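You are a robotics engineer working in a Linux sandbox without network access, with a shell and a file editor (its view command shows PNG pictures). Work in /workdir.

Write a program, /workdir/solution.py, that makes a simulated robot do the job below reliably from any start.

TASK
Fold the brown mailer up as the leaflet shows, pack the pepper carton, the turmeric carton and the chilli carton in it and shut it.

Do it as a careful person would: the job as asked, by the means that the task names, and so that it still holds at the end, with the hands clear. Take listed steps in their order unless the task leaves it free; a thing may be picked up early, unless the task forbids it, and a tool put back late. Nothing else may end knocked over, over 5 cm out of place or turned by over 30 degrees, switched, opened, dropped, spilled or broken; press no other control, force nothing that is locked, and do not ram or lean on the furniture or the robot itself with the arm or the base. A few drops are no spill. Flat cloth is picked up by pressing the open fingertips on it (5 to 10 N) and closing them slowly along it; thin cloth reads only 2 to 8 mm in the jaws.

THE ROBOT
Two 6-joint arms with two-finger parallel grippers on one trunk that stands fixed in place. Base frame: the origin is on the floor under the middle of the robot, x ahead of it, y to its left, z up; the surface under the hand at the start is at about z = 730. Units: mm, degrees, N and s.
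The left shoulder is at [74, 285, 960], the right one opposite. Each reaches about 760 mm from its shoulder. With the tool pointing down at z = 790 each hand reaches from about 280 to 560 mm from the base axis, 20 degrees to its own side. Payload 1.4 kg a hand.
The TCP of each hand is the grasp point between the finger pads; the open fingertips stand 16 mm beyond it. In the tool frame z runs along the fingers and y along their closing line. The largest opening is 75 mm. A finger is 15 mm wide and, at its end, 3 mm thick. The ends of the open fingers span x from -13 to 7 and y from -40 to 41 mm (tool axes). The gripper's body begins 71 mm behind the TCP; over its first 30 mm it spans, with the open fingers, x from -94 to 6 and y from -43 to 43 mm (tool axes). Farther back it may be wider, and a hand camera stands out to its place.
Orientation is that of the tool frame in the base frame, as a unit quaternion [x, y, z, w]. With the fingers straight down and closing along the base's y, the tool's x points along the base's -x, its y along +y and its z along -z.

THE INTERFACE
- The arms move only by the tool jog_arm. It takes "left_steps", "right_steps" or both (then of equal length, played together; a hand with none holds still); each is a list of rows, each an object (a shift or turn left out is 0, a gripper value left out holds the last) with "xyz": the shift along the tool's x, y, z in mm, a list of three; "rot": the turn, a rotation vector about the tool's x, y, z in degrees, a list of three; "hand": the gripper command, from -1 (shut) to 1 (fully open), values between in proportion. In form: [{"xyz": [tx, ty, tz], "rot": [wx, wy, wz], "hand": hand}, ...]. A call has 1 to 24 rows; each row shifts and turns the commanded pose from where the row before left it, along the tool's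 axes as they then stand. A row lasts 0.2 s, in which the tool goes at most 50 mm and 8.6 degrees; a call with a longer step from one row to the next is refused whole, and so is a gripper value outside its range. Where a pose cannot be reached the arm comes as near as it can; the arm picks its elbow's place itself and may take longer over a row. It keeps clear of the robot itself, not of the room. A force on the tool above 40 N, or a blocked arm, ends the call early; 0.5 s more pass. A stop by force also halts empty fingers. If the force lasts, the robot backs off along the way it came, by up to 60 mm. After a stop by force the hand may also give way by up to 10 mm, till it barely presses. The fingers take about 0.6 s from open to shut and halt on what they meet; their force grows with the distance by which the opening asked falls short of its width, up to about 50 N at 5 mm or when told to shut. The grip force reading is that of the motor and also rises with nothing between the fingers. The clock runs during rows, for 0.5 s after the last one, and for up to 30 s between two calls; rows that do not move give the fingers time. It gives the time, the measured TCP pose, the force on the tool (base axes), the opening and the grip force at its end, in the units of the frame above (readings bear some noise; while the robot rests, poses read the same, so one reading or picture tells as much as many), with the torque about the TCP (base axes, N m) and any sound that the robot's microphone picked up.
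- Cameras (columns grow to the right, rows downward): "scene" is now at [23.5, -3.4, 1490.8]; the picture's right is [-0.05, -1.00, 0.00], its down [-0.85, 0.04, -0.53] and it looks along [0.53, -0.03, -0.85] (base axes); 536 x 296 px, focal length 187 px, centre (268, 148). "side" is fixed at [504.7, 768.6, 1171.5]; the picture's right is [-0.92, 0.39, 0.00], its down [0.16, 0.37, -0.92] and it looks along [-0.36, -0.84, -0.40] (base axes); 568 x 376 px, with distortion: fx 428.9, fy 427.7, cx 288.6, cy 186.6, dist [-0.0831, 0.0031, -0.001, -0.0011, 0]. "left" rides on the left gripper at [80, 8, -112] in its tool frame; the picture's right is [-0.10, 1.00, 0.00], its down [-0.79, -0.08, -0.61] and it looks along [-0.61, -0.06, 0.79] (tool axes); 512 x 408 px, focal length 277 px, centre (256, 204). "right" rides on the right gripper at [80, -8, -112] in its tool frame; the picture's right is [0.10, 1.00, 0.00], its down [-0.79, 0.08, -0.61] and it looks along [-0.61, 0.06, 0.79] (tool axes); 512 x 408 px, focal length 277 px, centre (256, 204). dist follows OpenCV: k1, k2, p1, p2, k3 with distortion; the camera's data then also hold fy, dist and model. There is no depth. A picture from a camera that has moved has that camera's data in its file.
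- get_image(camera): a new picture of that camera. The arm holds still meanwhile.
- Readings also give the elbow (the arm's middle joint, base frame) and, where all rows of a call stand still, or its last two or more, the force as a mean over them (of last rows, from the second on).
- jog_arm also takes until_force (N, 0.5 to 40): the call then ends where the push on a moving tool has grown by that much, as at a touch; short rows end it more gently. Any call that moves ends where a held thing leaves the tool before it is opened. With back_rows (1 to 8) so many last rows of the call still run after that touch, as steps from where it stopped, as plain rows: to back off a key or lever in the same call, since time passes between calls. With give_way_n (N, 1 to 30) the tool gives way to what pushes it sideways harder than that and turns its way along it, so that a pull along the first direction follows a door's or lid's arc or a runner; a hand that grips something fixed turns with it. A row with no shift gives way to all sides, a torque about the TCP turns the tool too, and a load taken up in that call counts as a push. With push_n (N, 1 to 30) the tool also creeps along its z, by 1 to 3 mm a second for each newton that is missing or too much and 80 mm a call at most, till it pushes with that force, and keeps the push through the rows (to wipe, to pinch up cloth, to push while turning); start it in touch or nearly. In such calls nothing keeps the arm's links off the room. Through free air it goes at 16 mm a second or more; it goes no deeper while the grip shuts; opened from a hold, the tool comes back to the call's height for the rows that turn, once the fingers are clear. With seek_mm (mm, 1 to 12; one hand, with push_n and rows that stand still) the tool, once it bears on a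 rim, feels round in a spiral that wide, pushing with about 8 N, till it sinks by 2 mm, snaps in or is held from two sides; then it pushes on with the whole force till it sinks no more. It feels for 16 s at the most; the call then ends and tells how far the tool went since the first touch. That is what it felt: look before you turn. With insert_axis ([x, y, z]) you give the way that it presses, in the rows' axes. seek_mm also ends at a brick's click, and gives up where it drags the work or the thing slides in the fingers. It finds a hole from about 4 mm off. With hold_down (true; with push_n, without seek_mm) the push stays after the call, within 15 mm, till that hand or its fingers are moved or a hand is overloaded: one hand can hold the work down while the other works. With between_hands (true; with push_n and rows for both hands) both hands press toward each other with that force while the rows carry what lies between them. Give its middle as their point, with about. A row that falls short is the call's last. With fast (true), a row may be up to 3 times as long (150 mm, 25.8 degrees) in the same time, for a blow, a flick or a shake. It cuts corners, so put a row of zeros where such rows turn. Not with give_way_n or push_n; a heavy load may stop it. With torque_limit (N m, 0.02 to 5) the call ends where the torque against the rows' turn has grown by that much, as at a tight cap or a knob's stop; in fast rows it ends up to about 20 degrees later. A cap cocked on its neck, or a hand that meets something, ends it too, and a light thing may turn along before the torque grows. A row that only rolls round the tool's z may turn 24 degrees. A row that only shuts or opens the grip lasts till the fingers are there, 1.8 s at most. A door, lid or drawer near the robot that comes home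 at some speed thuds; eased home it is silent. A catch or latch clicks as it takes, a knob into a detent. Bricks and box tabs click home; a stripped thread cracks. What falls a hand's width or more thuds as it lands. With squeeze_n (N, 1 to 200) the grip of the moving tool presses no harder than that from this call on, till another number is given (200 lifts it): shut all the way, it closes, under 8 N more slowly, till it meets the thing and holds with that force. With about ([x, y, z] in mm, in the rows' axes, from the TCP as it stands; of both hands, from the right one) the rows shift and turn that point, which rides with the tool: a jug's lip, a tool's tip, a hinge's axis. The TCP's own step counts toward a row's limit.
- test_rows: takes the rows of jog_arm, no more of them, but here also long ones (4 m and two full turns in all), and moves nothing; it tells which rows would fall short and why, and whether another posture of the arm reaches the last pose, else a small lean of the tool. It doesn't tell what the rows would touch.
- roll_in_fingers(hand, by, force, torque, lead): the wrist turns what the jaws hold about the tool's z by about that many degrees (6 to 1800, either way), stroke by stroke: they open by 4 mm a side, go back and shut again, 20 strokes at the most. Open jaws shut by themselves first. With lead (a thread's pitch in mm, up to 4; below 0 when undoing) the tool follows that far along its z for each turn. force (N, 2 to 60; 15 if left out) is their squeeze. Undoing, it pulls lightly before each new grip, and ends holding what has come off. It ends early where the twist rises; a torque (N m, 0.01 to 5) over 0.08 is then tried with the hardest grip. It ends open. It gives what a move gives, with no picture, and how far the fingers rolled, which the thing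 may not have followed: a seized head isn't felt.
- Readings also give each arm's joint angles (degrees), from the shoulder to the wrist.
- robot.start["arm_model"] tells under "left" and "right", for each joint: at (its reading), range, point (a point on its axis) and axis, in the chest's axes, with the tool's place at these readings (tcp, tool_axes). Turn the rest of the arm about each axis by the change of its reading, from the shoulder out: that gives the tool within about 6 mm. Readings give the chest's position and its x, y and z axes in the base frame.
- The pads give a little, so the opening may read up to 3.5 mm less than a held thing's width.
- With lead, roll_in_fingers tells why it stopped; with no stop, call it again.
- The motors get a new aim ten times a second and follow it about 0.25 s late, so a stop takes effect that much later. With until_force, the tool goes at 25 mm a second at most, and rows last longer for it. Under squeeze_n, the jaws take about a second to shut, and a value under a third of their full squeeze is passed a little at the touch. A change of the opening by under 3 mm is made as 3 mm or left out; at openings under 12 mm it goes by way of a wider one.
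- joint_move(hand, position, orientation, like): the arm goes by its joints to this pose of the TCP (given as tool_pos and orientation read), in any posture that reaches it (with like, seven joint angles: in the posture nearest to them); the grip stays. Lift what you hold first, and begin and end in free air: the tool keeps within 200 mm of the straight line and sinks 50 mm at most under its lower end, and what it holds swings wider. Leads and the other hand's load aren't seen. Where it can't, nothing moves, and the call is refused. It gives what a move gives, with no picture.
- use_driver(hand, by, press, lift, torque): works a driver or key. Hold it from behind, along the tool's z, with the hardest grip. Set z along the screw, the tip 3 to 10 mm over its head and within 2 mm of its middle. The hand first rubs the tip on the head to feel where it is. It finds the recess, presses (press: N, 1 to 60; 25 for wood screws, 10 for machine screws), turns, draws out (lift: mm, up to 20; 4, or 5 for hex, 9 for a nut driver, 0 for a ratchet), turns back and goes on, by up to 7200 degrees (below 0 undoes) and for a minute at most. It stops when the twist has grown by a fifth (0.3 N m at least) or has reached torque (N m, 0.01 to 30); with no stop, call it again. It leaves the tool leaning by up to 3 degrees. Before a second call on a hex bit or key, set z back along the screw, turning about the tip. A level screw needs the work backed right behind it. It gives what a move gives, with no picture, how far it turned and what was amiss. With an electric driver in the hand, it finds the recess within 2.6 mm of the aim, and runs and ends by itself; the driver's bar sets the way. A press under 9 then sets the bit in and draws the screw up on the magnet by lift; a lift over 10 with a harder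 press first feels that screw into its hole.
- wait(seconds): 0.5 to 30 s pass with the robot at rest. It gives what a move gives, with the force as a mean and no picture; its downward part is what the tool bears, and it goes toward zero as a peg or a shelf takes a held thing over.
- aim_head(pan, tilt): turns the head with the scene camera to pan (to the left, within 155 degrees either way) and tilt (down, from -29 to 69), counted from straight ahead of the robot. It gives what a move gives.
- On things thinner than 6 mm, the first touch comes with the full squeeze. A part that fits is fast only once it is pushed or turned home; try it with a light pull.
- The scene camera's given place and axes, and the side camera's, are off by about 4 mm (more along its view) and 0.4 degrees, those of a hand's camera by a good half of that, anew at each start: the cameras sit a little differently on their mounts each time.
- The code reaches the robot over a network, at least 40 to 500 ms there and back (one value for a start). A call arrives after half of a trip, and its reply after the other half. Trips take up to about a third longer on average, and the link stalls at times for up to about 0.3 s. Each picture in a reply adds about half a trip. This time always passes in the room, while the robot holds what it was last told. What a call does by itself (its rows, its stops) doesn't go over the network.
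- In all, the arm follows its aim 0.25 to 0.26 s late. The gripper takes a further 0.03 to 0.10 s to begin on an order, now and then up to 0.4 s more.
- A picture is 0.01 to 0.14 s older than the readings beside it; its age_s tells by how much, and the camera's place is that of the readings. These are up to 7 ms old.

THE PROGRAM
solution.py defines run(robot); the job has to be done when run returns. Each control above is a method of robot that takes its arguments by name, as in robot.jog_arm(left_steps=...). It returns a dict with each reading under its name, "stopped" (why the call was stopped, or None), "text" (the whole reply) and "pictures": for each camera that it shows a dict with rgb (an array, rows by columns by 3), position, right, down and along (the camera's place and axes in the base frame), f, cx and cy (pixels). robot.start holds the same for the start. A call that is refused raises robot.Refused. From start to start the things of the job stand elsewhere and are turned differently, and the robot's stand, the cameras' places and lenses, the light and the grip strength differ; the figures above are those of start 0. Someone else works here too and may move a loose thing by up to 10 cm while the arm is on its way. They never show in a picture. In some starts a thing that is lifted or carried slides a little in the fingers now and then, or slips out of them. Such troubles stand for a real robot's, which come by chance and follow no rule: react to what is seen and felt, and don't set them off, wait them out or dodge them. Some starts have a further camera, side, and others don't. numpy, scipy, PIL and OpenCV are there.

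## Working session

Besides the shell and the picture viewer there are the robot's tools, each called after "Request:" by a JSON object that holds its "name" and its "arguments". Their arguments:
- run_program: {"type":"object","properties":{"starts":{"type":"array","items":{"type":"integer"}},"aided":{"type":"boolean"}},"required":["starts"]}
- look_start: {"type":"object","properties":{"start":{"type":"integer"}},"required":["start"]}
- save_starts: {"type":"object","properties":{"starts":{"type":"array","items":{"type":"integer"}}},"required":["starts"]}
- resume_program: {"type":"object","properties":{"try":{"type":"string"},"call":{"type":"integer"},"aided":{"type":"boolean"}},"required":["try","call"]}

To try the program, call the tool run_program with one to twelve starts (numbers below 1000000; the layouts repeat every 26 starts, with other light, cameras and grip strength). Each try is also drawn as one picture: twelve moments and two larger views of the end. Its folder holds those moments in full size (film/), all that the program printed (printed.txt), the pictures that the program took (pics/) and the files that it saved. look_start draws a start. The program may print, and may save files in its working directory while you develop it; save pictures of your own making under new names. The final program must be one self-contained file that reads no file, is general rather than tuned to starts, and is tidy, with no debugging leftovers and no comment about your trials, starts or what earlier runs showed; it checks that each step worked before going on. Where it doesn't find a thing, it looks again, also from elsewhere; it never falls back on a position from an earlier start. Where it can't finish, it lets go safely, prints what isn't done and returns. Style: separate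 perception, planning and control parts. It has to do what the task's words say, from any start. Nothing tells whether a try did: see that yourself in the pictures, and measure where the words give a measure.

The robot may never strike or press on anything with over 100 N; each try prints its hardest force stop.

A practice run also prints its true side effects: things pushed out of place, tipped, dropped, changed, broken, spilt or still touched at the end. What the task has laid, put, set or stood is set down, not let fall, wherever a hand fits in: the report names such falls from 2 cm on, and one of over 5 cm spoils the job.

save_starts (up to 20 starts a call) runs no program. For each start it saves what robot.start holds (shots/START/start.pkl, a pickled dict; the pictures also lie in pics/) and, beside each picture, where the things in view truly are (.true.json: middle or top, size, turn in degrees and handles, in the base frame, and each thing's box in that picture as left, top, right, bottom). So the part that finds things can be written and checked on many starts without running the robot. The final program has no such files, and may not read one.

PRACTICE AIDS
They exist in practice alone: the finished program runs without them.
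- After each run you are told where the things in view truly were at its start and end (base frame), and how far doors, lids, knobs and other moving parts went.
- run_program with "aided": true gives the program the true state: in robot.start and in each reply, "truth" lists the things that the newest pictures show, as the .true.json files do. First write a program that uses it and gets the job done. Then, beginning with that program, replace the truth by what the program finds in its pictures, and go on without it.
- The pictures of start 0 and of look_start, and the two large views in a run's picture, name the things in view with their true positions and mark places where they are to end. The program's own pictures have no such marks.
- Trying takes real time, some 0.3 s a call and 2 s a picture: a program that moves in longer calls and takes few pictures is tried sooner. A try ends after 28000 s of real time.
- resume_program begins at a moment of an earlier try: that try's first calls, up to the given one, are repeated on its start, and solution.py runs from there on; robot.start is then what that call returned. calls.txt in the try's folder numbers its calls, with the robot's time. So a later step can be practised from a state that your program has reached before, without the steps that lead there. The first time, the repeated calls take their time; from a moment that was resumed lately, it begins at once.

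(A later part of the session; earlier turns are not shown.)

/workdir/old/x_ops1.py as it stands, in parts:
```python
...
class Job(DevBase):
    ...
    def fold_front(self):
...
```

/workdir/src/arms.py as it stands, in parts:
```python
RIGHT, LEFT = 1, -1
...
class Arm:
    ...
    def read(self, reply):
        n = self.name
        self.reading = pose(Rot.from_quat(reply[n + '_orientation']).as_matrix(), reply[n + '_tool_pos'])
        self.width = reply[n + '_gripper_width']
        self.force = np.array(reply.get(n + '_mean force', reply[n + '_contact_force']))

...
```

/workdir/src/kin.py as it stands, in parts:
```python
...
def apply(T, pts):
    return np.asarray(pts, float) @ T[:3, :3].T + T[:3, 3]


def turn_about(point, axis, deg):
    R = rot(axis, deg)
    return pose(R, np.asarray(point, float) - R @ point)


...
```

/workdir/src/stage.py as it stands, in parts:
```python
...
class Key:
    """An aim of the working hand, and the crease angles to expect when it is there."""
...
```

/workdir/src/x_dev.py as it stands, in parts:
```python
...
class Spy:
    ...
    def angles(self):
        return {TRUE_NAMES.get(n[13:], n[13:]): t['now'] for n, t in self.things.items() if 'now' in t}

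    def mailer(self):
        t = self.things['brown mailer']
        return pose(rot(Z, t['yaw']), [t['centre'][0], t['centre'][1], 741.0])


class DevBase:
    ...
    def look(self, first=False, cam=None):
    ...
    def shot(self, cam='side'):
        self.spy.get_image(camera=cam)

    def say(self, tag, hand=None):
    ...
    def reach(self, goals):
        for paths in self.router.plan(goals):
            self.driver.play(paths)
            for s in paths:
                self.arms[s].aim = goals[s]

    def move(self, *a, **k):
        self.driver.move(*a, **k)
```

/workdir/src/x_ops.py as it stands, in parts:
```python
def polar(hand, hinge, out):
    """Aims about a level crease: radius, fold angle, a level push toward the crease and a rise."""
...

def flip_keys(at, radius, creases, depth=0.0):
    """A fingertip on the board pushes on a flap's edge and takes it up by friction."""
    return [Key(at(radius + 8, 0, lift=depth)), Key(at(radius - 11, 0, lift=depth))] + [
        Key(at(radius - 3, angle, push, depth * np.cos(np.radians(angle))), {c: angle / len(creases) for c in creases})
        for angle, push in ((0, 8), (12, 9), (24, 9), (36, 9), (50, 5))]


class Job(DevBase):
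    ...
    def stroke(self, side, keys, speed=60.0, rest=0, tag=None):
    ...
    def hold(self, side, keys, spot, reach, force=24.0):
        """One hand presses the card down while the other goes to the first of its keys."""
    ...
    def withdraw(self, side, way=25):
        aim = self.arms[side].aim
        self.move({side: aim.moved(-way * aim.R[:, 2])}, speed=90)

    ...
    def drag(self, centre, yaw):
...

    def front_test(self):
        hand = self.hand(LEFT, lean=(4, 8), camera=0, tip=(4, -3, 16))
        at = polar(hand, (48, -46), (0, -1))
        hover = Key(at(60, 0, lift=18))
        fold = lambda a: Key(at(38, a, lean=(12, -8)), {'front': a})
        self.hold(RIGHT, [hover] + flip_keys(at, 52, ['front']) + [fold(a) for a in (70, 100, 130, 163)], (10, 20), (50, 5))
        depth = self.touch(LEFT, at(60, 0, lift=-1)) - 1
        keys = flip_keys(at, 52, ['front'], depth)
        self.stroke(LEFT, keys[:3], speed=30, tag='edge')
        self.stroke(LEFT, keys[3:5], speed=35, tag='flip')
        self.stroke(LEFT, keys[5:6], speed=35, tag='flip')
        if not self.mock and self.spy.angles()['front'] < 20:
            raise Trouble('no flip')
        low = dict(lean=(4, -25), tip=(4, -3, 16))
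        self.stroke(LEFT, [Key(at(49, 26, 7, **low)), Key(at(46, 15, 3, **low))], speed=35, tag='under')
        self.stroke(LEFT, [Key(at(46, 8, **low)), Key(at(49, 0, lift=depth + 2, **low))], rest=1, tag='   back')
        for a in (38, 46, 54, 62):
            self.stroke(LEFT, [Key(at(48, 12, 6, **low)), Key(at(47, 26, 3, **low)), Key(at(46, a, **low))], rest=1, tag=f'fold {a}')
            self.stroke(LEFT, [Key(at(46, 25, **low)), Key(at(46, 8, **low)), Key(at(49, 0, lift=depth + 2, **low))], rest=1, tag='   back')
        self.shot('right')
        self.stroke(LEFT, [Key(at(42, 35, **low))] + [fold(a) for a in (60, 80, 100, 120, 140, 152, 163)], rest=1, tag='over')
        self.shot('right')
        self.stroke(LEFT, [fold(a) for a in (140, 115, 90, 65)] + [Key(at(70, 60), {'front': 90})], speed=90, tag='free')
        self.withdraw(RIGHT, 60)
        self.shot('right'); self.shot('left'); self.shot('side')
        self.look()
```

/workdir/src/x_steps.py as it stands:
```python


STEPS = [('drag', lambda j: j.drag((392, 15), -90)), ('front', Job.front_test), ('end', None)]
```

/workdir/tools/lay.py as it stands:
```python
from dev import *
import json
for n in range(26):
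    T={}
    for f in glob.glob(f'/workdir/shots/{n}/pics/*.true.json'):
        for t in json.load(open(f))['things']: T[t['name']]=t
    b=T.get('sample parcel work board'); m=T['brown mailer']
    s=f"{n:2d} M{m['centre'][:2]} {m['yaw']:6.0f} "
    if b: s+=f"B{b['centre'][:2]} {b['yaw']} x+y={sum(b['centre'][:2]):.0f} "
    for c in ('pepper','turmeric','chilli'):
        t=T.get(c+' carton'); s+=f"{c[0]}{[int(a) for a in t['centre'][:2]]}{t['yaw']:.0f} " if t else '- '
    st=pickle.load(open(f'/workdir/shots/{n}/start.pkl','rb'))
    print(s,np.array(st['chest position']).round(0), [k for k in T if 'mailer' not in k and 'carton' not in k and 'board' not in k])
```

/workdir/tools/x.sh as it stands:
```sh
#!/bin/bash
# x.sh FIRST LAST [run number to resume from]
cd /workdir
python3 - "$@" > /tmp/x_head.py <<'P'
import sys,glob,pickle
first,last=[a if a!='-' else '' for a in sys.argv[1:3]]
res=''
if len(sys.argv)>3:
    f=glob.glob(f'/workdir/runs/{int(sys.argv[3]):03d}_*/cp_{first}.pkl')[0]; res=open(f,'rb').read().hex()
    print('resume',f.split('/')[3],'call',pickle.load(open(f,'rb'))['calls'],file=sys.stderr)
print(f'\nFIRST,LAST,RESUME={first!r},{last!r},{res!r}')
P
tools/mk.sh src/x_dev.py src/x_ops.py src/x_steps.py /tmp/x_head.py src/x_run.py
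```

View /workdir/start0/pics/000_side.png

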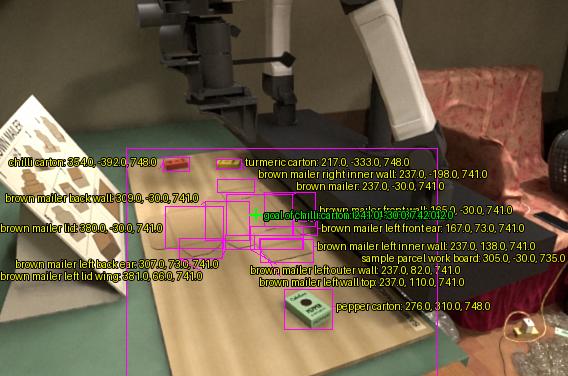

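View /workdir/start0/pics/000_scene.png

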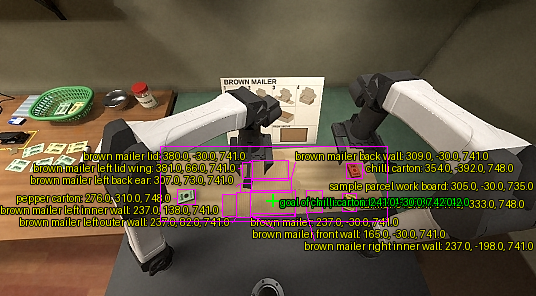

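```bash
cd /workdir; cat old/x_ops1.py; for n in 009 010; do cat runs/${n}_start1/printed.txt | cut -c1-200; done; python3 tools/lay.py | head -30
```

```text
def polar(hand, hinge, out):
    """Aims about a level crease: radius, fold angle, and a push toward the crease."""
    hinge, out = np.array([*hinge, 0.0]), np.array([*out, 0.0])

    def at(radius, angle, push=0.0, lift=0.0, down=0.0, **style):
        ray = out * np.cos(np.radians(angle)) + Z * np.sin(np.radians(angle))
        return hand(*(hinge + radius * ray + lift * Z), force=-push * ray - down * Z, **style)
    return at


class Job(DevBase):
    def hand(self, side, **style):
        return Hand(self.world.mailer, side, **style)

    def hold(self, hand, u, v, others=None, force=14.0):
        self.reach({hand.side: hand(u, v, 22), **(others or {})})
        self.move({hand.side: [hand(u, v, 3), hand(u, v, 1, force=(0, 0, -force))]}, speed=40, rest=1)

    def lift(self, side, height=25):
        self.move({side: self.arms[side].aim.moved(height * Z)})

    def drag(self, centre, yaw):
        M = self.world.mailer
        turn = wrap(yaw - np.degrees(np.arctan2(M[1, 0], M[0, 0])))
        shift = np.array([*centre, M[2, 3]]) - M[:3, 3]
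        frames = [pose(rot(Z, turn * t) @ M[:3, :3], M[:3, 3] + shift * t) for t in np.linspace(0, 1, 7)]
        at = lambda F, s, z, **k: Hand(F, s, camera=-70, lean=(0, -6), tip=(7, 0, 16))(108, 0, z, **k)
        self.reach({s: at(M, s, 22) for s in self.arms})
        ways = {}
        for s in self.arms:
            ways[s] = [at(M, s, 3), at(M, s, 1, force=(0, 0, -8))]
            for F0, F1 in zip(frames, frames[1:]):
                aim = at(F1, s, 1, force=(0, 0, -8))
                ways[s].append(replace(aim, force=aim.force + 3 * unit(aim.point - at(F0, s, 1).point)))
        self.move(ways, speed=40, rest=2)
        self.say('dragged', [Hand(frames[-1], s) for s in self.arms])
        self.move({s: at(frames[-1], s, 25) for s in self.arms})
        self.world.mailer = frames[-1]
        self.look()

    def flip(self, name, hand, at, radius, angle=70):
        for push in (5.0, 8.0):
            self.flip_once(name, hand, at, radius, angle, push)
            if self.world.angles[name] > 10:
                return
        raise Trouble('no flip')

    def flip_once(self, name, hand, at, radius, angle, push):
        self.reach({hand.side: at(radius + 7, 0, lift=20)})
        self.move({hand.side: [at(radius + 7, 0, lift=3), at(radius + 7, 0, lift=-4)]}, speed=40, rest=1)
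        z = hand.local(self.arms[hand.side].where())[2]
        self.say('touch', hand)
        self.move({hand.side: [at(radius + 7, 0, lift=z, down=1), at(radius, 0, lift=z, push=push, down=2)]}, speed=25, rest=1)
        self.say('edge', hand)
        self.move({hand.side: [at(radius, a, lift=(z + 1) * np.cos(np.radians(a)) - 1, push=push) for a in np.linspace(0, angle, 11)[1:]]}, speed=35)
        self.world.angles[name] = angle
        self.say('flipped', hand)
        self.move({hand.side: at(radius + 25, angle - 15)})
        self.world.angles[name] = angle / 2
        self.look(cam=hand.side == RIGHT and 'right' or 'left')
        self.say('let go', hand)

    def flip_front(self):
        holder = self.hand(LEFT, lean=(25, 15), camera=-70, tip=(0, 0, 16))
        hand = self.hand(RIGHT, lean=(14, 4), camera=10, tip=(7, -3, 16))
        at = polar(hand, (26, -46), (0, -1))
        self.hold(holder, 12, -15, {RIGHT: at(59, 0, lift=20)})
        self.say('hold', holder)
        self.flip('front', hand, at, 52, 60)
        self.lift(LEFT)

    def flip_wing(self):
        holder = self.hand(LEFT, lean=(26, -22), camera=-85, tip=(7, 0, 16))
        hand = self.hand(RIGHT, lean=(-4, -15), camera=-100, tip=(7, 3, 16))
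        at = polar(hand, (77, 146), (1, 0))
        self.hold(holder, -15, 140, {RIGHT: at(51, 0, lift=20)})
        self.say('hold', holder)
        self.flip('wingR', hand, at, 44, 55)
        self.lift(LEFT)

    def fold_back(self):
        A = self.world.angles
        holder = self.hand(LEFT, lean=(12, -41), camera=-10, tip=(0, 0, 16))
        hand = self.hand(RIGHT, lean=(52, 0), camera=-90, tip=(2, 0, 16))
        at = polar(hand, (66, 46), (0, 1))
        self.hold(holder, 5, -21, {RIGHT: hand(138, 145, 22)})
        self.say('hold', holder)
        self.move({RIGHT: [hand(135, 145, 5), hand(98, 145, 4)]}, speed=50)
        self.say('under', hand)
        self.move({RIGHT: [hand(70, 143, 14), at(66, 18)]}, speed=40)
        A['back'] = 25
        self.say('lifted', hand)
        self.move({RIGHT: [at(66, a, lean=(52, a / 8)) for a in (30, 45, 60, 75)]})
        A['back'] = 80
        self.say('b80', hand)
        if not self.mock: self.shot()
        upper = [at(40, a, lean=(52, 10)) for a in (80, 95, 110)] + [at(40, 128, lean=(45, 8))]
        self.move({RIGHT: upper})
        A['back'] = 135
        self.say('b135', hand)
        if not self.mock: self.shot()
        self.move({LEFT: [holder(7, -26, 14), holder(25, -70, 60, lean=(15, -35)), holder(175, -50, 70, lean=(10, -10))]}, speed=120)
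        self.say('unheld', [hand, holder])
        lower = [at(40, 140, lean=(30, 5)), at(40, 152, lean=(15, 0)), at(40, 163, lean=(12, 0))]
        self.move({RIGHT: lower}, rest=1)
        A['back'] = 165
        self.say('b165', hand)
        if not self.mock: self.shot()
        self.move({RIGHT: lower[-2::-1] + upper[::-1] + [at(40, 60, lean=(52, 10)), hand(135, 75, 45, lean=(52, 10))]}, speed=100)
        A['back'] = 90
        self.say('back free', hand)
        self.look()

    def fold_front(self):
        A = self.world.angles
        holder = self.hand(LEFT, lean=(38, -14), camera=0, tip=(7, 0, 16))
        hand = self.hand(RIGHT, lean=(25, -22), camera=20, tip=(3, 0, 16))
        at = polar(hand, (35, -46), (0, -1))
        self.hold(holder, 25, 20, {RIGHT: hand(35, -112, 20)})
        self.say('hold', holder)
        way = [hand(35, -104, 6), at(46, 8), at(42, 25), at(38, 45), at(37, 65), at(37, 85)]
        self.move({RIGHT: way})
        A['front'] = 92
        self.say('f90', hand)
        more = [at(38, 105), at(38, 125), at(38, 145, lean=(20, -18)), at(38, 163, lean=(15, -14))]
        self.move({RIGHT: more}, rest=1)
        A['front'] = 165
        self.say('f165', hand)
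        if not self.mock: self.shot()
        self.move({RIGHT: more[-2::-1] + [at(37, 85), at(45, 50)]}, speed=100)
        A['front'] = 90
        self.say('front free', hand)
        self.lift(LEFT)
        self.look()
5 press M[401.0, 5.0, 741.0] -45.0 t0 {} tip[-0.3  0.1 -0.7] F[-2.8 -0.1  7.6]
8 drag M[376.0, -19.0, 741.0] -45.0 t0 {} tip[ -0.  -41.9   0.5] F[2.  4.1 8.9]
time: 8.2
left_tool_pos: [365.9, -34.9, 762.1]
left_orientation: [-0.402, 0.915, -0.02, 0.015]
left_contact_force: [1.3, 3.6, 8.6]
left_mean force: [4.31, 1.49, 8.86]
left_moment: [0.24, 0.13, -0.13]
left_gripper_width: 75.0
left_grasp_force: 0.1
left_joint angles: [42.3, 50.0, 0.0, 84.0, 43.2, 90.7
10 up M[375.0, -20.0, 741.0] -45.0 t0 {} tip[  0.3 -50.4  25.6] F[ 0.4 -0.1 -0.9]
16 L M[375.0, -20.0, 741.0] -45.0 t0 {} tip[-0.7  7.6 -2. ] F[-7.9  4.4 19.9]
20 down M[375.0, -21.0, 741.0] -45.0 t0 {} tip[  30.5 -114.6   -6.6] F[-0.8  0.3  1.6]
22 under M[375.0, -21.0, 741.0] -45.0 t0 {} tip[ 28.9 -98.6 -11.9] F[  3.6 -13.4  16. ]
25 arc30 M[375.0, -21.0, 741.0] -45.0 t0 {'fw': 22.7} tip[ 29.4 -94.4   9.9] F[ 1.6 -4.4 -3.9]
27  back M[375.0, -21.0, 741.0] -45.0 t0 {'fw': 3.7} tip[ 29.4 -98.7  -8. ] F[ 0.1 -3.5  2.6]
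31 arc60 M[375.0, -21.0, 741.0] -45.0 t0 {'fw': 35.1} tip[ 29.6 -88.6  19.7] F[ 3.7 -8.6  0.2]
33  back M[375.0, -21.0, 741.0] -45.0 t0 {'fw': 3.7} tip[ 29.4 -98.6  -8.1] F[ 1.6 -5.8  3.7]
38 arc90 M[375.0, -21.0, 741.0] -45.0 t0 {'fw': 77.7} tip[ 27.8 -57.9  31.9] F[-0.6 -5.7  1.5]
41  back M[376.0, -22.0, 741.0] -45.0 t0 {'fw': 40.0} tip[ 30.6 -84.   12.9] F[-0.5 -0.9  1.5]
46 arc115 M[376.0, -22.0, 741.0] -45.0 t0 {'fw': 114.6} tip[ 28.  -36.4  32. ] F[-0.1 -4.9  2.1]
49  back M[376.0, -22.0, 741.0] -45.0 t0 {'fw': 59.0} tip[ 31.  -73.8  28.7] F[-0.1  0.6  1.5]
51  back M[376.0, -22.0, 741.0] -45.0 t0 {'fw': 59.0} tip[ 30.3 -85.8   3.6] F[-0.8 -0.2  1.6]
59 arc140 M[376.0, -22.0, 741.0] -45.0 t0 {'fw': 142.2, 'rfe': -8.6, 'lfe': -8.6} tip[ 27.9 -21.5  22.3] F[ 0.7 -7.1  5.8]
61  back M[376.0, -22.0, 741.0] -45.0 t0 {'fw': 76.9, 'rfe': -0.8, 'lfe': -0.8} tip[ 30.2 -60.8  34.9] F[ 0.2  2.2 -2. ]
63  back M[376.0, -22.0, 741.0] -45.0 t0 {'fw': 75.0, 'rfe': -0.8, 'lfe': -0.8} tip[ 30.6 -80.9  18.4] F[-0.8  0.8  2. ]
71 arc165 M[376.0, -23.0, 741.0] -45.0 t0 {'fw': 164.1, 'rfe': -75.2, 'lfe': -75.2} tip[ 27.9 -12.8  10.4] F[  4.  -13.7  17.6]
74  back M[376.0, -23.0, 741.0] -45.0 t0 {'fw': 104.5, 'rfe': -38.4, 'lfe': -38.4} tip[ 30.6 -43.2  35.9] F[ 0.6  1.9 -2.6]
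76  back M[376.0, -23.0, 741.0] -45.0 t0 {'fw': 90.9, 'rfe': -38.4, 'lfe': -38.4} tip[ 30.4 -69.7  30. ] F[-0.4  1.2 -1.3]
80 w3 M[376.0, -23.0, 741.0] -45.0 t0 {'fw': 90.9, 'rfe': -38.4, 'lfe': -38.4}
91 w13 M[376.0, -23.0, 741.0] -45.0 t0 {'fw': 90.9, 'rfe': -38.4, 'lfe': -38.4}
Traceback (most recent call last):
  File "solution.py", line 782, in run
    job = Job(robot)
  File "solution.py", line 591, in __init__
    robot.attach(self)
    ~~~~~~~~~~~~^^^^^^
TypeError: Robot.__getattr__.<locals>.call() takes 0 positional arguments but 1 was given
 0 M[237.0, -30.0]    -90 B[305.0, -30.0] -90.0 x+y=275 p[276, 310]-164 t[217, -333]-117 c[354, -392]95  [ -0.  -0. 960.] []
 1 M[401.0, 5.0]    -45 p[256, 248]-132 t[552, -187]-11 c[677, -146]-64  [  0.   0. 960.] []
 2 M[472.0, -66.0]    -45 p[385, 172]-72 t[704, -135]-22 c[714, -325]-17  [  0.  -0. 960.] []
 3 M[472.0, -66.0]    -45 B[520.0, -18.0] -45.0 x+y=502 p[310, 218]-2 t[591, -317]116 c[670, -124]160  [  0.   0. 960.] []
 4 M[472.0, -66.0]    -45 p[397, 173]-70 t[610, -318]28 c[689, -200]-80  [ -0.  -0. 960.] []
 5 M[441.0, 36.0]    -25 B[520.0, 53.0] -45.0 x+y=573 p[313, 301]-17 t[615, -208]-98 c[750, -226]1  [ -0.  -0. 960.] []
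 6 M[472.0, 5.0]    -45 B[520.0, 53.0] -45.0 x+y=573 p[269, 75]-117 t[670, -270]139 c[755, -199]-151  [  0.  -0. 960.] []
 7 M[401.0, -66.0]    -45 B[449.0, -18.0] -45.0 x+y=431 p[216, 96]106 t[538, -317]134 c[593, -133]124  [ -0.  -0. 960.] []
 8 M[472.0, 5.0]    -45 B[520.0, 53.0] -45.0 x+y=573 p[339, 243]-136 t[742, -218]161 c[639, -236]69  [  0.   0. 960.] []
 9 M[472.0, 5.0]    -45 B[520.0, 53.0] -45.0 x+y=573 p[313, 271]-69 t[637, -268]-89 c[715, -231]35  [ -0.   0. 960.] []
10 M[400.0, 29.0]   -171 B[449.0, -18.0] -45.0 x+y=431 p[184, 120]-130 t[544, -255]122 c[629, -329]107  [ -0.   0. 960.] []
11 M[435.0, -63.0]    -46 p[272, 220]31 t[694, -294]-10 c[658, -108]100  [ -0.  -0. 960.] []
12 M[401.0, 5.0]    -45 B[449.0, 53.0] -45.0 x+y=502 p[269, 255]-87 t[562, -238]147 c[467, -187]124  [ -0.   0. 960.] []
13 M[401.0, -66.0]    -45 B[449.0, -18.0] -45.0 x+y=431 p[216, 7]-156 t[617, -248]51 c[595, -140]114  [  0.  -0. 960.] []
14 M[432.0, -94.0]    -18 B[438.0, -10.0] -45.0 x+y=428 p[230, 196]140 t[706, -233]90 c[591, -336]142  [ -0.  -0. 960.] []
15 M[366.0, -30.0]    -45 p[209, 223]76 t[601, -270]161 c[641, -203]-148  [ -0.  -0. 960.] []
16 M[401.0, 5.0]    -45 B[449.0, 53.0] -45.0 x+y=502 p[242, 271]150 t[604, -281]-44 c[632, -90]-102  [ -0.   0. 960.] []
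17 M[348.0, -14.0]    -45 B[365.0, 63.0] -45.0 x+y=428 p[234, 255]75 t[630, -144]52 c[526, -233]124  [ -0.  -0. 960.] []
18 M[499.0, -104.0]    -47 B[487.0, 8.0] -45.0 x+y=495 p[331, 228]-5 t[676, -260]-31 c[768, -223]61  [  0.  -0. 960.] []
19 M[401.0, -66.0]    -45 p[339, 158]103 t[580, -308]59 c[676, -245]-128  [  0.   0. 960.] []
20 M[453.0, 17.0]    -45 B[501.0, 65.0] -45.0 x+y=566 p[248, 286]-171 t[707, -219]-176 c[738, -125]-68  [  0.   0. 960.] []
21 M[409.0, -74.0]    -45 B[457.0, -26.0] -45.0 x+y=431 p[229, 222]46 t[668, -263]-64 c[479, -267]117  [ -0.   0. 960.] []
22 M[472.0, 5.0]    -45 B[520.0, 53.0] -45.0 x+y=573 p[330, 288]-161 t[609, -233]159 c[763, -155]-72  [  0.  -0. 960.] []
23 M[472.0, -66.0]    -45 B[520.0, -18.0] -45.0 x+y=502 p[371, 169]134 t[725, -185]-118 c[712, -289]156  [  0.   0. 960.] []
24 M[436.0, -30.0]    -45 B[484.0, 18.0] -45.0 x+y=502 p[238, 180]-33 t[572, -260]92 c[666, -293]81  [ -0.   0. 960.] []
25 M[401.0, 5.0]    -45 B[449.0, 53.0] -45.0 x+y=502 p[210, 288]-141 t[602, -138]123 c[713, -145]73  [  0.  -0. 960.] []
```

```bash
cd /workdir; cat runs/013_start1/printed.txt | cut -c1-200; tail -60 runs/013_start1/solution.py; tail -50 runs/009_start1/solution.py
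```

```text
== checkpoint flip_front 3
#4 20s flat 16 10 0 touch M388,12,-79  |r [  67.  -105.8   -3.6] F[0. 1. 1.]
#5 22s    edge M389,12,-78 front=2 |r [ 68.5 -95.1  -1.8] F[ 2. -5.  1.]
#6 24s    up M390,12,-78 front=10 |r [ 67.6 -94.5   7. ] F[-0. -2. -3.]
#7 26s    up2 M390,11,-78 front=-0 |r [ 64.3 -83.7  23.7] F[ 0.  0. -2.]
#10 30s flat 16 50 0 touch M390,11,-78  |r [  64.5 -106.6   -3.6] F[-1.  0.  1.]
#11 32s    edge M390,11,-78 front=1 |r [ 65.8 -94.2  -2.6] F[ 0. -5. -0.]
#12 34s    up M390,11,-78 front=10 |r [ 65.8 -93.3   7.6] F[-1. -3. -3.]
#13 35s    up2 M391,11,-78 front=0 |r [ 64.5 -83.4  23.3] F[-3.  3. -2.]
#16 39s flat 7 10 1 touch M391,11,-78  |r [  65.1 -105.8   -3.9] F[-0.  1.  0.]
#17 40s    edge M391,11,-78 front=2 |r [ 65.9 -92.1  -0.9] F[ 1. -7.  0.]
#18 42s    up M392,11,-78 front=13 |r [ 64.6 -91.3   9.7] F[ 1. -2. -3.]
#19 45s    up2 M392,11,-78 front=2 |r [ 59.3 -77.8  25.1] F[ 0.  0. -2.]
#22 50s lean 16 10 0 touch M392,10,-78  |r [  65.5 -105.2   -3.4] F[ 0. -1.  2.]
#23 52s    edge M392,10,-78  |r [ 66.2 -93.1  -2.6] F[-0. -3.  2.]
#24 54s    up M392,10,-78 front=12 |r [ 66.2 -91.8   6.9] F[-2. -2. -2.]
#25 56s    up2 M392,10,-78 front=4 |r [ 64.4 -83.5  22.9] F[ 0.  2. -2.]
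#28 61s flat 24 25 0 touch M392,10,-78  |r [  65.8 -105.8   -5. ] F[0. 0. 2.]
#29 63s    edge M392,10,-78 front=6 |r [ 67.7 -91.9  -2.7] F[ 1. -7.  2.]
#30 65s    up M392,10,-78 front=16 |r [ 67.5 -89.6   6.8] F[-0. -3. -3.]
#31 66s    up2 M393,10,-78 front=4 |r [ 65.9 -78.6  22.2] F[-0. -0. -1.]
#34 71s shut 20 10 0 touch M393,10,-78  |r [  66.  -105.7   -5.6] F[-0. -0.  1.]
#35 73s    edge M393,10,-77 front=7 |r [ 66.  -93.9  -1.8] F[ 1. -7.  1.]
#36 75s    up M393,10,-77 front=18 |r [ 65.8 -91.2   8. ] F[-3. -1. -3.]
#37 78s    up2 M393,10,-77 front=4 |r [ 65.  -80.1  21.9] F[-0.  0. -2.]
== checkpoint end 41
        hand = j.hand(RIGHT, **styles[name])
        U = 66
        if first:
            j.hold(holder, 72, 3, {RIGHT: hand(U, -105, 20)}, force=22)
            first = False
        else:
            j.reach({RIGHT: hand(U, -105, 14)})
        j.move({RIGHT: [hand(U, -105, 3), hand(U, -105, -5)]}, speed=40, rest=1)
        j.say(f'{name} {over} {speed} {ff} touch', hand)
        at = (lambda z: hand(U, -98, z, force=(0, over, 0))) if ff else (lambda z: hand(U, -98 + over, z))
        j.move({RIGHT: at(-3)}, speed=25, rest=1)
        j.say('   edge', hand)
        j.move({RIGHT: at(10)}, speed=speed)
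        j.say('   up', hand)
        if j.spy.angles()['front'] > 4:
            j.move({RIGHT: at(25)}, speed=speed)
            j.say('   up2', hand)
        j.move({RIGHT: hand(U, -110, 14)}, speed=100)


STEPS = [('drag', lambda j: j.drag((392, 15), -90)), ('flip_front', edge_tests), ('end', None)]

FIRST,LAST,RESUME='flip_front','flip_front','8004952a200000000000007d94288c0461726d73947d94284b01288c166e756d70792e5f636f72652e6d756c74696172726179948c0c5f7265636f6e7374727563749493948c056e756d7079948c076e6461727261799493944b0085944301629487945294284b014b044b04869468068c0564747970659493948c02663894898887945294284b038c013c944e4e4e4affffffff4affffffff4b00749462894380958ede83eb20eebf9b8114ed9062d3bf7f38061d1fe6c23fb2e19e61eee67840b83177c5d1b1d3bf0a572cbcff71ee3f413b507f289785bf3a3c08b5207c53c0d61f00cc6e92c1bfd84596734958acbf2c7e3b67c1a5efbfcea30b93a28a8840000000000000000000000000000000000000000000000000000000000000f03f947494627d94288c05706f696e7494680568084b008594680a87945294284b014b0385946812894318000000000080784000000000004057c00000000000f08740947494628c015294680568084b008594680a87945294284b014b034b038694681289434875f967adcae7edbf303118eaf5c4d5bf6c573c9b60c2ba3ffa0b8a74a8e3d5bf1a2d5242f611ee3f397acadf209e753c735297c23f25b9bfdd0a1c21ef4da2bfc667f8941fd3efbf947494628c0374697094680568084b008594680a87945294284b014b03859468128943180000000000001c4000000000000000000000000000003040947494628c05666f72636594680568084b008594680a87945294284b014b0385946812894318000000000000000000000000000000000000000000000000947494628c076f70656e696e67944700000000000000007568038c067363616c61729493946812430800000000000000009486945294680568084b008594680a87945294284b014b044b04869468128943805c160666a2f9ef3f1ffecc6e40be793f61195c110aeca3bf1bdc1682af674540e747063221b779bfde23ca93d6ffef3fc864d8668f72333f40879d003a7c1cc02f9a0edc2eeca33f1428f33d35620bbf0bdce1c1cbf9ef3f009ede9a154405c0000000000000000000000000000000000000000000000000000000000000f03f94749462680568084b008594680a87945294284b014b0685946812894330ae47e17a14aed7bf52b81e85eb510240b81e85eb51b89ebff6285c8fc2f5f43f5c8fc2f5285c09c0cdcccccccccc04c09474946274944affffffff28680568084b008594680a87945294284b014b044b0486946812894380fe8d8bba164beebfad70f7ff03c7d23f6ad44e659b0cc13fca4cc9e89e787840b2f23ae40a9bd23f4874ee2e7897ee3f9f4287002748a4bf710c1107d4eb5b4061b4025a5cc9c1bfb4d95f560f05543fd536049084b0efbfe1bf14a5f37588400000000000000000000000000000000000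00000000000000000000000000f03f947494627d94286818680568084b008594680a87945294284b014b038594681289431800000000008078400000000000c05e400000000000f0874094749462681f680568084b008594680a87945294284b014b034b038694681289434878f967adcae7edbf253118eaf5c4d53f6b573c9b60c2ba3fef0b8a74a8e3d53f1d2d5242f611ee3f387acadf209e753c745297c23f25b9bfd80a1c21ef4da23fc567f8941fd3efbf947494626826680568084b008594680a87945294284b014b03859468128943180000000000001c400000000000000080000000000000304094749462682d680568084b008594680a87945294284b014b03859468128943180000000000000000000000000000000000000000000000009474946268344700000000000000007568366812430800000000000000009486945294680568084b008594680a87945294284b014b044b0486946812894380d56e7ca3e6ffef3f13345ed22fb262bfd429175ef6d771bf7c5b55a89f2d2e401167f21f4a7a623f79e34d79d3ffef3fdc3344d6820a79bf00e8b118ab640a40921c85e37ee6713fe66163522100793fa4279be8c4ffef3f0070240b672ed1bf000000000000000000000000000000000000000000000000000000000000f03f94749462680568084b008594680a87945294284b014b0685946812894330a4703d0ad7a3c0bf7b14ae47e17ae43f7b14ae47e17ad4bf295c8fc2f5280240ae47e17a14aee73f5c8fc2f5285c09c0947494627494758c05776f726c64947d94288c07626f6172645f7a944740872000000000008c066d61696c657294680568084b008594680a87945294284b014b044b0486946812894380536276dd6d6cc83fc2b638697d69ef3f00000000000000000000000000407840c2b638697d69efbf536276dd6d6cc83f0000000000000000000000000000284000000000000000000000000000000000000000000000f03f0000000000288740000000000000000000000000000000000000000000000000000000000000f03f947494628c06616e676c6573947d94288c0566726f6e74944700000000000000008c046261636b944780000000000000008c036c6964944700000000000000008c047475636b944700000000000000008c05666561725294473fb999999999999a8c05626561725294473fb999999999999a8c0577696e6752944700000000000000008c066f7574657252944780000000000000008c04746f705294473fd33333333333338c06696e6e657252944780000000000000008c05666561724c94473fb999999999999a8c05626561724c94473fb999999999999a8c0577696e674c944700000000000000008c066f757465724c944780000000000000008c04746f704c94473fd33333333333338c06696e6e65724c94478000000000000000758c07636172746f6e73947d94288c0670657070657294680568084b008594680a87945294284b014b044b0486946812894380d80be2968469e5bfc2be33a8d7c7e73f00000000000000000000000000007040c2be33a8d7c7e7bfd80be2968469e5bf00000000000000000000000000006f4000000000000000000000000000000000000000000000f03f000000000060874000000000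0000000000000000000000000000000000000000000000000000f03f947494628c087475726d6572696394680568084b008594680a87945294284b014b044b0486946812894380c2b638697d69ef3f4f6276dd6d6cc83f000000000000000000000000004081404f6276dd6d6cc8bfc2b638697d69ef3f000000000000000000000000006067c000000000000000000000000000000000000000000000f03f0000000000608740000000000000000000000000000000000000000000000000000000000000f03f947494628c066368696c6c6994680568084b008594680a87945294284b014b044b0486946812894380c905beda450edc3fca3856bbebc2ec3f00000000000000000000000000288540ca3856bbebc2ecbfc905beda450edc3f000000000000000000000000004062c000000000000000000000000000000000000000000000f03f0000000000608740000000000000000000000000000000000000000000000000000000000000f03f9474946275758c067468696e6773947d94288c0c62726f776e206d61696c6572947d94288c046e616d65948c0c62726f776e206d61696c6572948c0663656e747265945d9428474078400000000000474028000000000000474087280000000000658c0473697a65945d9428474065600000000000474057000000000000474000000000000000658c037961779447c053c000000000008c0474696c74944b008c0a666f6f745f746f705f7a945d942847408720000000000047408730000000000065758c0d70657070657220636172746f6e947d942868ad8c0d70657070657220636172746f6e9468af5d942847407000000000000047406f0000000000004740876000000000006568b15d942847404400000000000047404f0000000000004740310000000000006568b347c06080000000000068b44b0068b55d9428474087200000000000474087a8000000000065758c1362726f776e206d61696c657220696e73696465947d942868ad8c1362726f776e206d61696c657220696e73696465948c03746f70945d942847407880000000000047402a0000000000004740873000000000006568b15d94284740608000000000004740508000000000006568b347c053c00000000000758c0f7475726d6572696320636172746f6e947d942868ad8c0f7475726d6572696320636172746f6e9468af5d942847408140000000000047c0676000000000004740876000000000006568b15d942847404400000000000047404f0000000000004740310000000000006568b347c02600000000000068b44b0068b55d9428474087200000000000474087a8000000000065758c0d6368696c6c6920636172746f6e947d942868ad8c0d6368696c6c6920636172746f6e9468af5d942847408528000000000047c0624000000000004740876000000000006568b15d942847404400000000000047404f0000000000004740310000000000006568b347c05000000000000068b44b0068b55d9428474087200000000000474087a8000000000065758c1762726f776e206d61696c65722066726f6e742077616c6c947d94288c046e616d659468cf8c0663656e747265945d9428474075e0000000000047c047000000000000474087280000000000658c056d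6f766573948c057475726e73948c0461786973945d942847bfe6b851eb851eb8473fe6b851eb851eb8470000000000000000658c057069766f74945d942847407700000000000047c03c000000000000474087280000000000658c036e6f77944700000000000000008c09736875745f6f70656e945d942847405680000000000047000000000000000065758c1c62726f776e206d61696c65722072696768742066726f6e7420656172947d942868ad8c1c62726f776e206d61696c65722072696768742066726f6e74206561729468af5d942847407540000000000047c059c00000000000474087280000000000658c0768616e646c6573945d945d9428474075a0000000000047c05d00000000000047408728000000000065618c056d6f766573948c057475726e73948c0461786973945d942847bfef5c28f5c28f5c47bfc999999999999a470000000000000000658c057069766f74945d9428474074e0000000000047c055000000000000474087280000000000658c036e6f7794473fb999999999999a8c09736875745f6f70656e945d942847405680000000000047000000000000000065758c1c62726f776e206d61696c6572206c65667420696e6e65722077616c6c947d942868ad8c1c62726f776e206d61696c6572206c65667420696e6e65722077616c6c9468af5d94284740763000000000004740662000000000004740872800000000006568e15d945d9428474075f00000000000474068400000000000474087280000000000656168e48c057475726e739468e65d9428473fef5c28f5c28f5c473fc999999999999a4700000000000000006568e85d94284740768000000000004740630000000000004740872800000000006568ea47800000000000000068eb5d942847405680000000000047000000000000000065758c1a62726f776e206d61696c6572206c6566742077616c6c20746f70947d942868ad8c1a62726f776e206d61696c6572206c6566742077616c6c20746f709468af5d9428474076800000000000474062c000000000004740872800000000006568e48c057475726e739468e65d9428473fef5c28f5c28f5c473fc999999999999a4700000000000000006568e85d94284740769000000000004740626000000000004740872800000000006568ea473fd333333333333368eb5d942847405680000000000047000000000000000065758c1c62726f776e206d61696c6572206c656674206f757465722077616c6c947d942868ad8c1c62726f776e206d61696c6572206c656674206f757465722077616c6c9468af5d9428474076e0000000000047405e8000000000004740872800000000006568e48c057475726e739468e65d9428473fef5c28f5c28f5c473fc999999999999a4700000000000000006568e85d94284740773000000000004740580000000000004740872800000000006568ea47800000000000000068eb5d942847405680000000000047000000000000000065758c1a62726f776e206d61696c6572206c656674206261636b20656172947d942868ad8c1a62726f776e206d61696c6572206c656674206261636b206561729468af5d942847407b50000000000047405fc000000000004740872800000000006568e15d945d94284740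7ae00000000000474061800000000000474087280000000000656168e48c057475726e739468e65d9428473fef5c28f5c28f5c473fc999999999999a4700000000000000006568e85d942847407bb0000000000047405b0000000000004740872800000000006568ea473fb999999999999a68eb5d942847405680000000000047000000000000000065758c1b62726f776e206d61696c6572206c6566742066726f6e7420656172947d942868ad8c1b62726f776e206d61696c6572206c6566742066726f6e74206561729468af5d9428474072b00000000000474058c000000000004740872800000000006568e15d945d9428474072c0000000000047405c800000000000474087280000000000656168e48c057475726e739468e65d9428473fef5c28f5c28f5c473fc999999999999a4700000000000000006568e85d9428474072d000000000004740540000000000004740872800000000006568ea473fb999999999999a68eb5d942847405680000000000047000000000000000065758c1a62726f776e206d61696c6572206c656674206c69642077696e67947d942868d16a1b01000068d25d942847407b200000000000474065e00000000000474087280000000000658c0768616e646c6573945d945d942847407ad00000000000474068200000000000474087280000000000656168d48c057475726e739468d65d9428473fe6b851eb851eb8473fe6b851eb851eb84700000000000000006568d85d942847407bf000000000004740640000000000004740872800000000006568da47000000000000000068db5d942847405680000000000047000000000000000065758c1d62726f776e206d61696c6572207269676874206f757465722077616c6c947d942868ad8c1d62726f776e206d61696c6572207269676874206f757465722077616c6c9468af5d9428474079a0000000000047c0588000000000004740872800000000006568e48c057475726e739468e65d942847bfef5c28f5c28f5c47bfc999999999999a4700000000000000006568e85d942847407950000000000047c0520000000000004740872800000000006568ea47800000000000000068eb5d942847405680000000000047000000000000000065758c1b62726f776e206d61696c65722072696768742077616c6c20746f70947d942868ad8c1b62726f776e206d61696c65722072696768742077616c6c20746f709468af5d942847407a00000000000047c05f4000000000004740872800000000006568e48c057475726e739468e65d942847bfef5c28f5c28f5c47bfc999999999999a4700000000000000006568e85d942847407a00000000000047c05ec000000000004740872800000000006568ea473fd333333333333368eb5d942847405680000000000047000000000000000065758c1662726f776e206d61696c6572206261636b2077616c6c947d942868d16a3501000068d25d942847407c40000000000047404c0000000000004740872800000000006568d48c057475726e739468d65d9428473fe6b851eb851eb847bfe6b851eb851eb84700000000000000006568d85d942847407b1000000000004740430000000000004740872800000000006568da47800000000000000068db5d9428474056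80000000000047000000000000000065758c1b62726f776e206d61696c6572207269676874206261636b20656172947d942868ad8c1b62726f776e206d61696c6572207269676874206261636b206561729468af5d942847407dd0000000000047c052c000000000004740872800000000006568e15d945d942847407dd0000000000047c056800000000000474087280000000000656168e48c057475726e739468e65d942847bfef5c28f5c28f5c47bfc999999999999a4700000000000000006568e85d942847407dc0000000000047c04b8000000000004740872800000000006568ea473fb999999999999a68eb5d942847405680000000000047000000000000000065758c1d62726f776e206d61696c657220726967687420696e6e65722077616c6c947d942868ad8c1d62726f776e206d61696c657220726967687420696e6e65722077616c6c9468af5d942847407a60000000000047c0630000000000004740872800000000006568e15d945d942847407a90000000000047c065400000000000474087280000000000656168e48c057475726e739468e65d942847bfef5c28f5c28f5c47bfc999999999999a4700000000000000006568e85d942847407a00000000000047c0600000000000004740872800000000006568ea47800000000000000068eb5d942847405680000000000047000000000000000065758c1873616d706c652070617263656c20776f726b20626f617264947d942868ad8c1873616d706c652070617263656c20776f726b20626f6172649468af5d942847407c10000000000047404a800000000000474086f800000000006568b15d942847408c2000000000004740768000000000004740240000000000006568b347c04680000000000068b44b0068b55d9428474086d000000000004740872000000000006575758c0563616c6c73944b038c056d6f64656c947d94288c046c656674947d94288c026174945d942847403c400000000000474026b851eb851eb847000000000000000047405547ae147ae148474054d3333333333347405691eb851eb85247403c170a3d70a3d7658c0572616e6765945d94285d942847c062800000000000474065a00000000000655d942847c05600000000000047405d800000000000655d9428470000000000000000470000000000000000655d9428474000000000000000474065e00000000000655d942847c056000000000000474056000000000000655d9428474000000000000000474066400000000000655d942847c05d80000000000047405d80000000000065658c05706f696e74945d94285d942847404e000000000000474072c0000000000047c044733333333333655d9428474053666666666666474072280000000000470000000000000000655d9428474053666666666666474072280000000000470000000000000000655d942847405ed9999999999a4740709e66666666664740702ccccccccccd655d94284740757ccccccccccd4740626ccccccccccd4740722ccccccccccd655d9428474077ae666666666647406013333333333347406b1ccccccccccd655d942847407584cccccccccd4740626ccccccccccd474066b00000000000656568d65d94285d9428470000000000000000470000000000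00000047bff0000000000000655d9428473fde4c2f837b4a23473fec305532617c1c470000000000000000655d9428470000000000000000470000000000000000470000000000000000655d9428473fde4c2f837b4a23473fec305532617c1c470000000000000000655d9428473fde4c2f837b4a23473fec305532617c1c470000000000000000655d9428473fec2f837b4a233a47bfde4c2f837b4a23473f6f212d77318fc5655d942847bf76f0068db8bac747bf647ae147ae147b473ff000000000000065658c06736c69646573945d942889898989898989658c03746370945d9428474072d000000000004740627ccccccccccd47404919999999999a658c09746f6f6c5f61786573945d94285d942847bff0000000000000473f67c1bda5119ce047bf76f0068db8bac7655d9428473f66f0068db8bac7473ff0000000000000473f647ae147ae147b655d9428473f76f0068db8bac7473f647ae147ae147b47bff00000000000006565758c057269676874947d94286a5b0100005d942847403d70a3d70a3d71474029e6666666666647000000000000000047405671eb851eb852474053447ae147ae144740566851eb851eb847403d28f5c28f5c29656a5d0100005d94285d942847c062800000000000474065a00000000000655d942847c05600000000000047405d800000000000655d9428470000000000000000470000000000000000655d9428474000000000000000474065e00000000000655d942847c056000000000000474056000000000000655d9428474000000000000000474066400000000000655d942847c05d80000000000047405d80000000000065656a660100005d94285d942847404e00000000000047c072c0000000000047c044733333333333655d942847405359999999999a47c07221999999999a470000000000000000655d942847405359999999999a47c07221999999999a470000000000000000655d94284740601ccccccccccd47c07051999999999a47407014cccccccccd655d9428474075c8000000000047c0612333333333334740705ccccccccccd655d9428474077f3333333333347c05d666666666666474067800000000000655d9428474075cccccccccccd47c061166666666666474063100000000000656568d65d94285d9428470000000000000000470000000000000000473ff0000000000000655d942847bfdf765fd8adab9f473febdd97f62b6ae8470000000000000000655d9428470000000000000000470000000000000000470000000000000000655d942847bfdf765fd8adab9f473febdd97f62b6ae8470000000000000000655d942847bfdf765fd8adab9f473febdd97f62b6ae8470000000000000000655d942847bfebdd97f62b6ae847bfdf765fd8adab9f47bf6bda5119ce075f655d942847bf2a36e2eb1c432d473f7de69ad42c3c9f47bff000000000000065656a770100005d942889898989898989656a790100005d94284740730b333333333347c061000000000000474035800000000000656a7b0100005d94285d942847bff000000000000047bf741205bc01a36e473f2a36e2eb1c432d655d942847bf741205bc01a36e473ff0000000000000473f7de69ad42c3c9f655d942847bf2a36e2eb1c432d473f7de6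9ad42c3c9f47bff000000000000065657575752e'


def checkpoint(job, name):
    if not job.mock:
        state = dict(arms={s: (a.command, a.aim.__dict__, a.sent_opening, a.mount, a.offsets) for s, a in job.arms.items()}, world=job.world.__dict__,
                     things=job.spy.things, calls=job.before + len(job.spy.log), model=job.spy.start['arm_model'])
        pickle.dump(state, open(f'cp_{name}.pkl', 'wb'))
        print('== checkpoint', name, state['calls'])


def run(robot):
    state = pickle.loads(bytes.fromhex(RESUME)) if RESUME else None
    if state:
        robot.start.setdefault('arm_model', state['model'])
        robot.start['truth'] = list(state['things'].values())
    job = Job(robot)
    job.before = 0
    if state:
        job.before = state['calls']
        job.world.__dict__.update(state['world'])
        for s, (command, aim, opening, mount, offsets) in state['arms'].items():
            a = job.arms[s]
            a.command, a.aim, a.sent_opening, a.mount, a.offsets = command, Aim(**aim), opening, mount, offsets
            if job.mock:
                robot.T[a.name], robot.w[a.name] = command, opening
    names = [n for n, _ in STEPS]
    try:
        for name, step in STEPS[names.index(FIRST) if FIRST else 0:names.index(LAST) + 1 if LAST else None]:
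            checkpoint(job, name)
            if job.mock: print('==', name)
            step(job)
        checkpoint(job, names[names.index(LAST) + 1] if LAST and LAST != names[-1] else 'end')
    except Trouble as t:
        print('TROUBLE', t)
        job.say('trouble')
    job.shot()
    job.save()
    def say(self, tag, h=None, pt=None):
        ang = {''.join(w[0] for w in n.split()[2:]) + ('g' if 'wing' in n else ''): round(t['now'], 1) for n, t in self.things.items() if 'now' in t and abs(t['now']) > 0.25}
        t = self.things['brown mailer']
        s = f"{self.last['time']:.0f} {tag} M{t['centre']} {t['yaw']} t{t['tilt']} {ang}"
        if h:
            s += f" tip{apply(inv(self.F) @ self.true(h), pt).round(1)} F{(self.F[:3, :3].T @ self.force(h)).round(1)}"
        snd = [k for k in self.last if 'sound' in k or 'heard' in k]
        print(s, *[self.last[k] for k in snd])

def run(robot):
    g = XRig(robot)
    g.F = g.M.copy()
    mock = 'MOCK' in globals()
    p0 = np.array([0, 0, 16.])
    RD = tool(-Z, -Y)
    D = lambda v, z: g.at('left', [0, v, z], RD, p0)
    g.joint('left', D(0, 50))
    g.move({'left': [D(0, 8), D(0, 2)]}, mm=12, rest=1)
    g.move({'left': [D(0, 2)]}, rest=4, push_n=8); g.say('press', 'left', p0)
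    g.move({'left': [D(-50, 2)]}, mm=6, rest=2, push_n=8); g.say('drag', 'left', p0)
    print(g.last['text'][:300])
    g.cmd['left'] = g.read('left')
    g.move({'left': [D(-45, 30)]}, rest=1); g.say('up', 'left', p0)
    g.F = g.M.copy()
    RL = tool(rot(X, -20) @ rot(Y, -25) @ -Z, -X); pl = np.array([7, 0, 16.])
    H = lambda z: g.at('left', [0, 18, z], RL, pl)
    g.move({'left': [H(30)]}, grip={'left': -1}, rest=2)
    g.move({'left': [H(z) for z in (8, 2, -8)]}, mm=12, rest=2); g.say('L', 'left', pl)
    fw = lambda: 50 if mock else g.things['brown mailer front wall']['now']
    RR = lambda t: tool(rot(X, t) @ -Z, -X)
    U = 30
    B = lambda v, z, t=35: g.at('right', [U, v, z], RR(t), p0)
    g.joint('right', B(-116, 50, 20))
    g.move({'right': [B(-116, 10, 25), B(-114, -7, 28)]}, grip={'right': -1}, mm=10, rest=2); g.say('down', 'right', p0)
    g.move({'right': [B(-88, -7)]}, mm=5, rest=2); g.say('under', 'right', p0)
    g.shot('side')
    arc = lambda a, r=40: B(-46 - r * np.cos(np.radians(a)), r * np.sin(np.radians(a)))
    a0 = 0
    for a in (30, 60, 90, 115, 140, 165):
        g.move({'right': [arc(b) for b in np.arange(a0, a + 1, 5)]}, rest=2); g.say(f'arc{a}', 'right', p0)
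        if a in (90, 165): g.shot('side')
        a0 = max(a - 70, 0)
        g.move({'right': [arc(b) for b in np.arange(a, a0 - 1, -10)]}, rest=1); g.say(f' back', 'right', p0)
        if fw() < a0 + 15 and a0 > 0:
            a0 = max(a0 - 40, 0)
            g.move({'right': [arc(b) for b in np.arange(a0 + 40, a0 - 1, -10)]}, rest=1); g.say(f' back', 'right', p0)
    g.wait(3); g.say('w3')
    g.wait(10); g.say('w13')
    g.shot('side')
    g.save()
```

```bash
cd /workdir; cp src/x_ops.py old/x_ops2.py; python3 - <<'E'
s=open('src/x_ops.py').read()
i=s.index('def flip_keys'); j=s.index('class Job')
s=s[:i]+s[j:]
s=s[:s.index('    def front_test')]
s+='''    def fold_front(self):
        hand = self.hand(RIGHT, lean=(10, -35), camera=0, tip=(2, 0, 16))
        at = polar(hand, (70, -46), (0, -1))
        fold = lambda a, r=39: Key(at(r, a), {'front': a})
        keys = [Key(hand(70, -118, 18)), Key(hand(70, -115, -7)), Key(hand(70, -92, -7)), fold(15, 44), fold(35, 42)]
        keys += [fold(a) for a in (55, 75, 95, 115, 135, 148, 158)]
        self.hold(LEFT, keys, (-20, 20), (40, 6))
        self.stroke(RIGHT, keys[1:3], speed=40, tag='under')
        self.stroke(RIGHT, keys[3:6], speed=40, tag='lift')
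        self.stroke(RIGHT, keys[6:], rest=1, tag='over')
        self.shot('side')
        self.stroke(RIGHT, [fold(140), fold(115), fold(90), Key(at(45, 60), {'front': 88})], speed=100, tag='free')
        self.withdraw(LEFT, 60)
        self.shot('right'); self.shot('left')
        self.look()

    def pinch(self, side, u, others=None, lean=15):
        """Takes the standing front wall between the fingers, and gives aims that tip it outward and lift it."""
        hand = self.hand(side, lean=(lean, 0), camera=0, tip=(0, 0, 0))
        hinge = apply(self.world.mailer, [0, -46, 0])

        def grip(tip=0.0, lift=0.0, height=36, opening=0.0):
            aim, T = hand(u, -46, height, opening=opening), turn_about(hinge, self.world.mailer[:3, 0], tip)
            return replace(aim, point=apply(T, aim.point) + lift * Z, R=T[:3, :3] @ aim.R)

        self.reach({side: grip(height=80, opening=36), **(others or {})})
        self.move({side: [grip(opening=36), grip()]}, rest=2)
        self.say('pinched', hand)
        return grip

    def fold_back(self):
        hand = self.hand(RIGHT, lean=(50, 0), camera=-90, tip=(2, 0, 16))
        at = polar(hand, (70, 46), (0, 1))
        fold = lambda a, r=39, lid=0, **style: Key(at(r, a, **style), {'back': a - lid / 3, 'lid': lid})
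        grip = self.pinch(LEFT, 30, {RIGHT: hand(142, 148, 20)})
        self.move({LEFT: grip(30), RIGHT: hand(140, 148, 6)})
        self.say('tipped')
        self.shot('side')
        self.move({RIGHT: hand(95, 148, 6)}, speed=50)
        self.move({LEFT: [grip(), grip(opening=36), grip(height=80, opening=36)]})
        self.say('under', hand)
        self.shot('side')
        keys = [Key(hand(95, 148, 6)), Key(hand(80, 146, 18), {'back': 10, 'lid': 5, 'wingR': 25}), fold(22, 95, 10), fold(40, 85, 15, lean=(50, 8)), fold(60, 72, 18, lean=(50, 12)),
                fold(80, 60, 8, lean=(50, 12)), fold(92, 42, lean=(48, 12)), fold(110, lean=(45, 10)), fold(125, lean=(40, 8))]
        keys[3].angles['wingR'] = 15
        keys[5].angles['wingR'] = 0
        self.hold(LEFT, keys, (60, -5), (35, 28))
        self.stroke(RIGHT, keys[1:4], speed=50, tag='b40')
        self.shot('side')
        self.stroke(RIGHT, keys[4:6], speed=50, tag='b80')
        self.shot('side')
        self.stroke(RIGHT, keys[6:], speed=50, tag='b125')
        self.shot('side')
        self.withdraw(LEFT, 70)
        self.say('unheld')
        lower = [fold(138, lean=(30, 5)), fold(148, lean=(20, 3)), fold(157, lean=(15, 0))]
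        self.stroke(RIGHT, lower, speed=40, rest=1, tag='b157')
        self.shot('side')
        self.stroke(RIGHT, lower[1::-1] + keys[:-4:-1] + [Key(at(42, 60, lean=(48, 12)), {'back': 86}), Key(hand(135, 78, 45, lean=(48, 12)))], speed=100, tag='free')
        self.shot('right'); self.shot('left'); self.shot('side')
        self.look()
'''
open('src/x_ops.py','w').write(s)
open('src/x_steps.py','w').write('''

STEPS = [('drag', lambda j: j.drag((378, 8), -90)), ('front', Job.fold_front), ('back', Job.fold_back), ('end', None)]
''')
E
tools/x.sh front back 14; time python3 tools/mock.py b125.2 b40.1 b157.2 over.6
```

```text
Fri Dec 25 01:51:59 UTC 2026
== front
   holder [-20.  26.   5.  12. -10.] 18.458541403013754
  3    8s hold              !!rplat=-1 arms=-50j5
  4    9s under.0           !!rplat=-11
  5   10s under.1           !!rplat=-4
  6   11s lift.0          r[front:f0:1]   !!rplat=13
  7   12s lift.1          r[front:f0:-1 fearR:f0:7] 
  8   12s lift.2          r[front:f0:-0 fearR:f0:6] 
  9   13s over.0          r[front:f0:0 fearR:f0:6] 
 10   14s over.1          r[front:f0:1] 
 11   14s over.2          r[front:f0:1] 
 12   15s over.3          r[front:f0:1] 
 13   15s over.4          r[front:f0:1] 
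 14   15s over.5          r[front:f0:0] 
 16   16s free.0          r[front:f0:1] 
 17   16s free.1          r[front:f0:1] 
 18   16s free.2          r[front:f0:1 fearR:f1:7] 
== back
TROUBLE no free way (19 mm short)
 22   19s trouble           !!lm=8j4
time 19resume 014_start1 call 4

real	0m3.113s
user	0m2.855s
sys	0m0.349s
```

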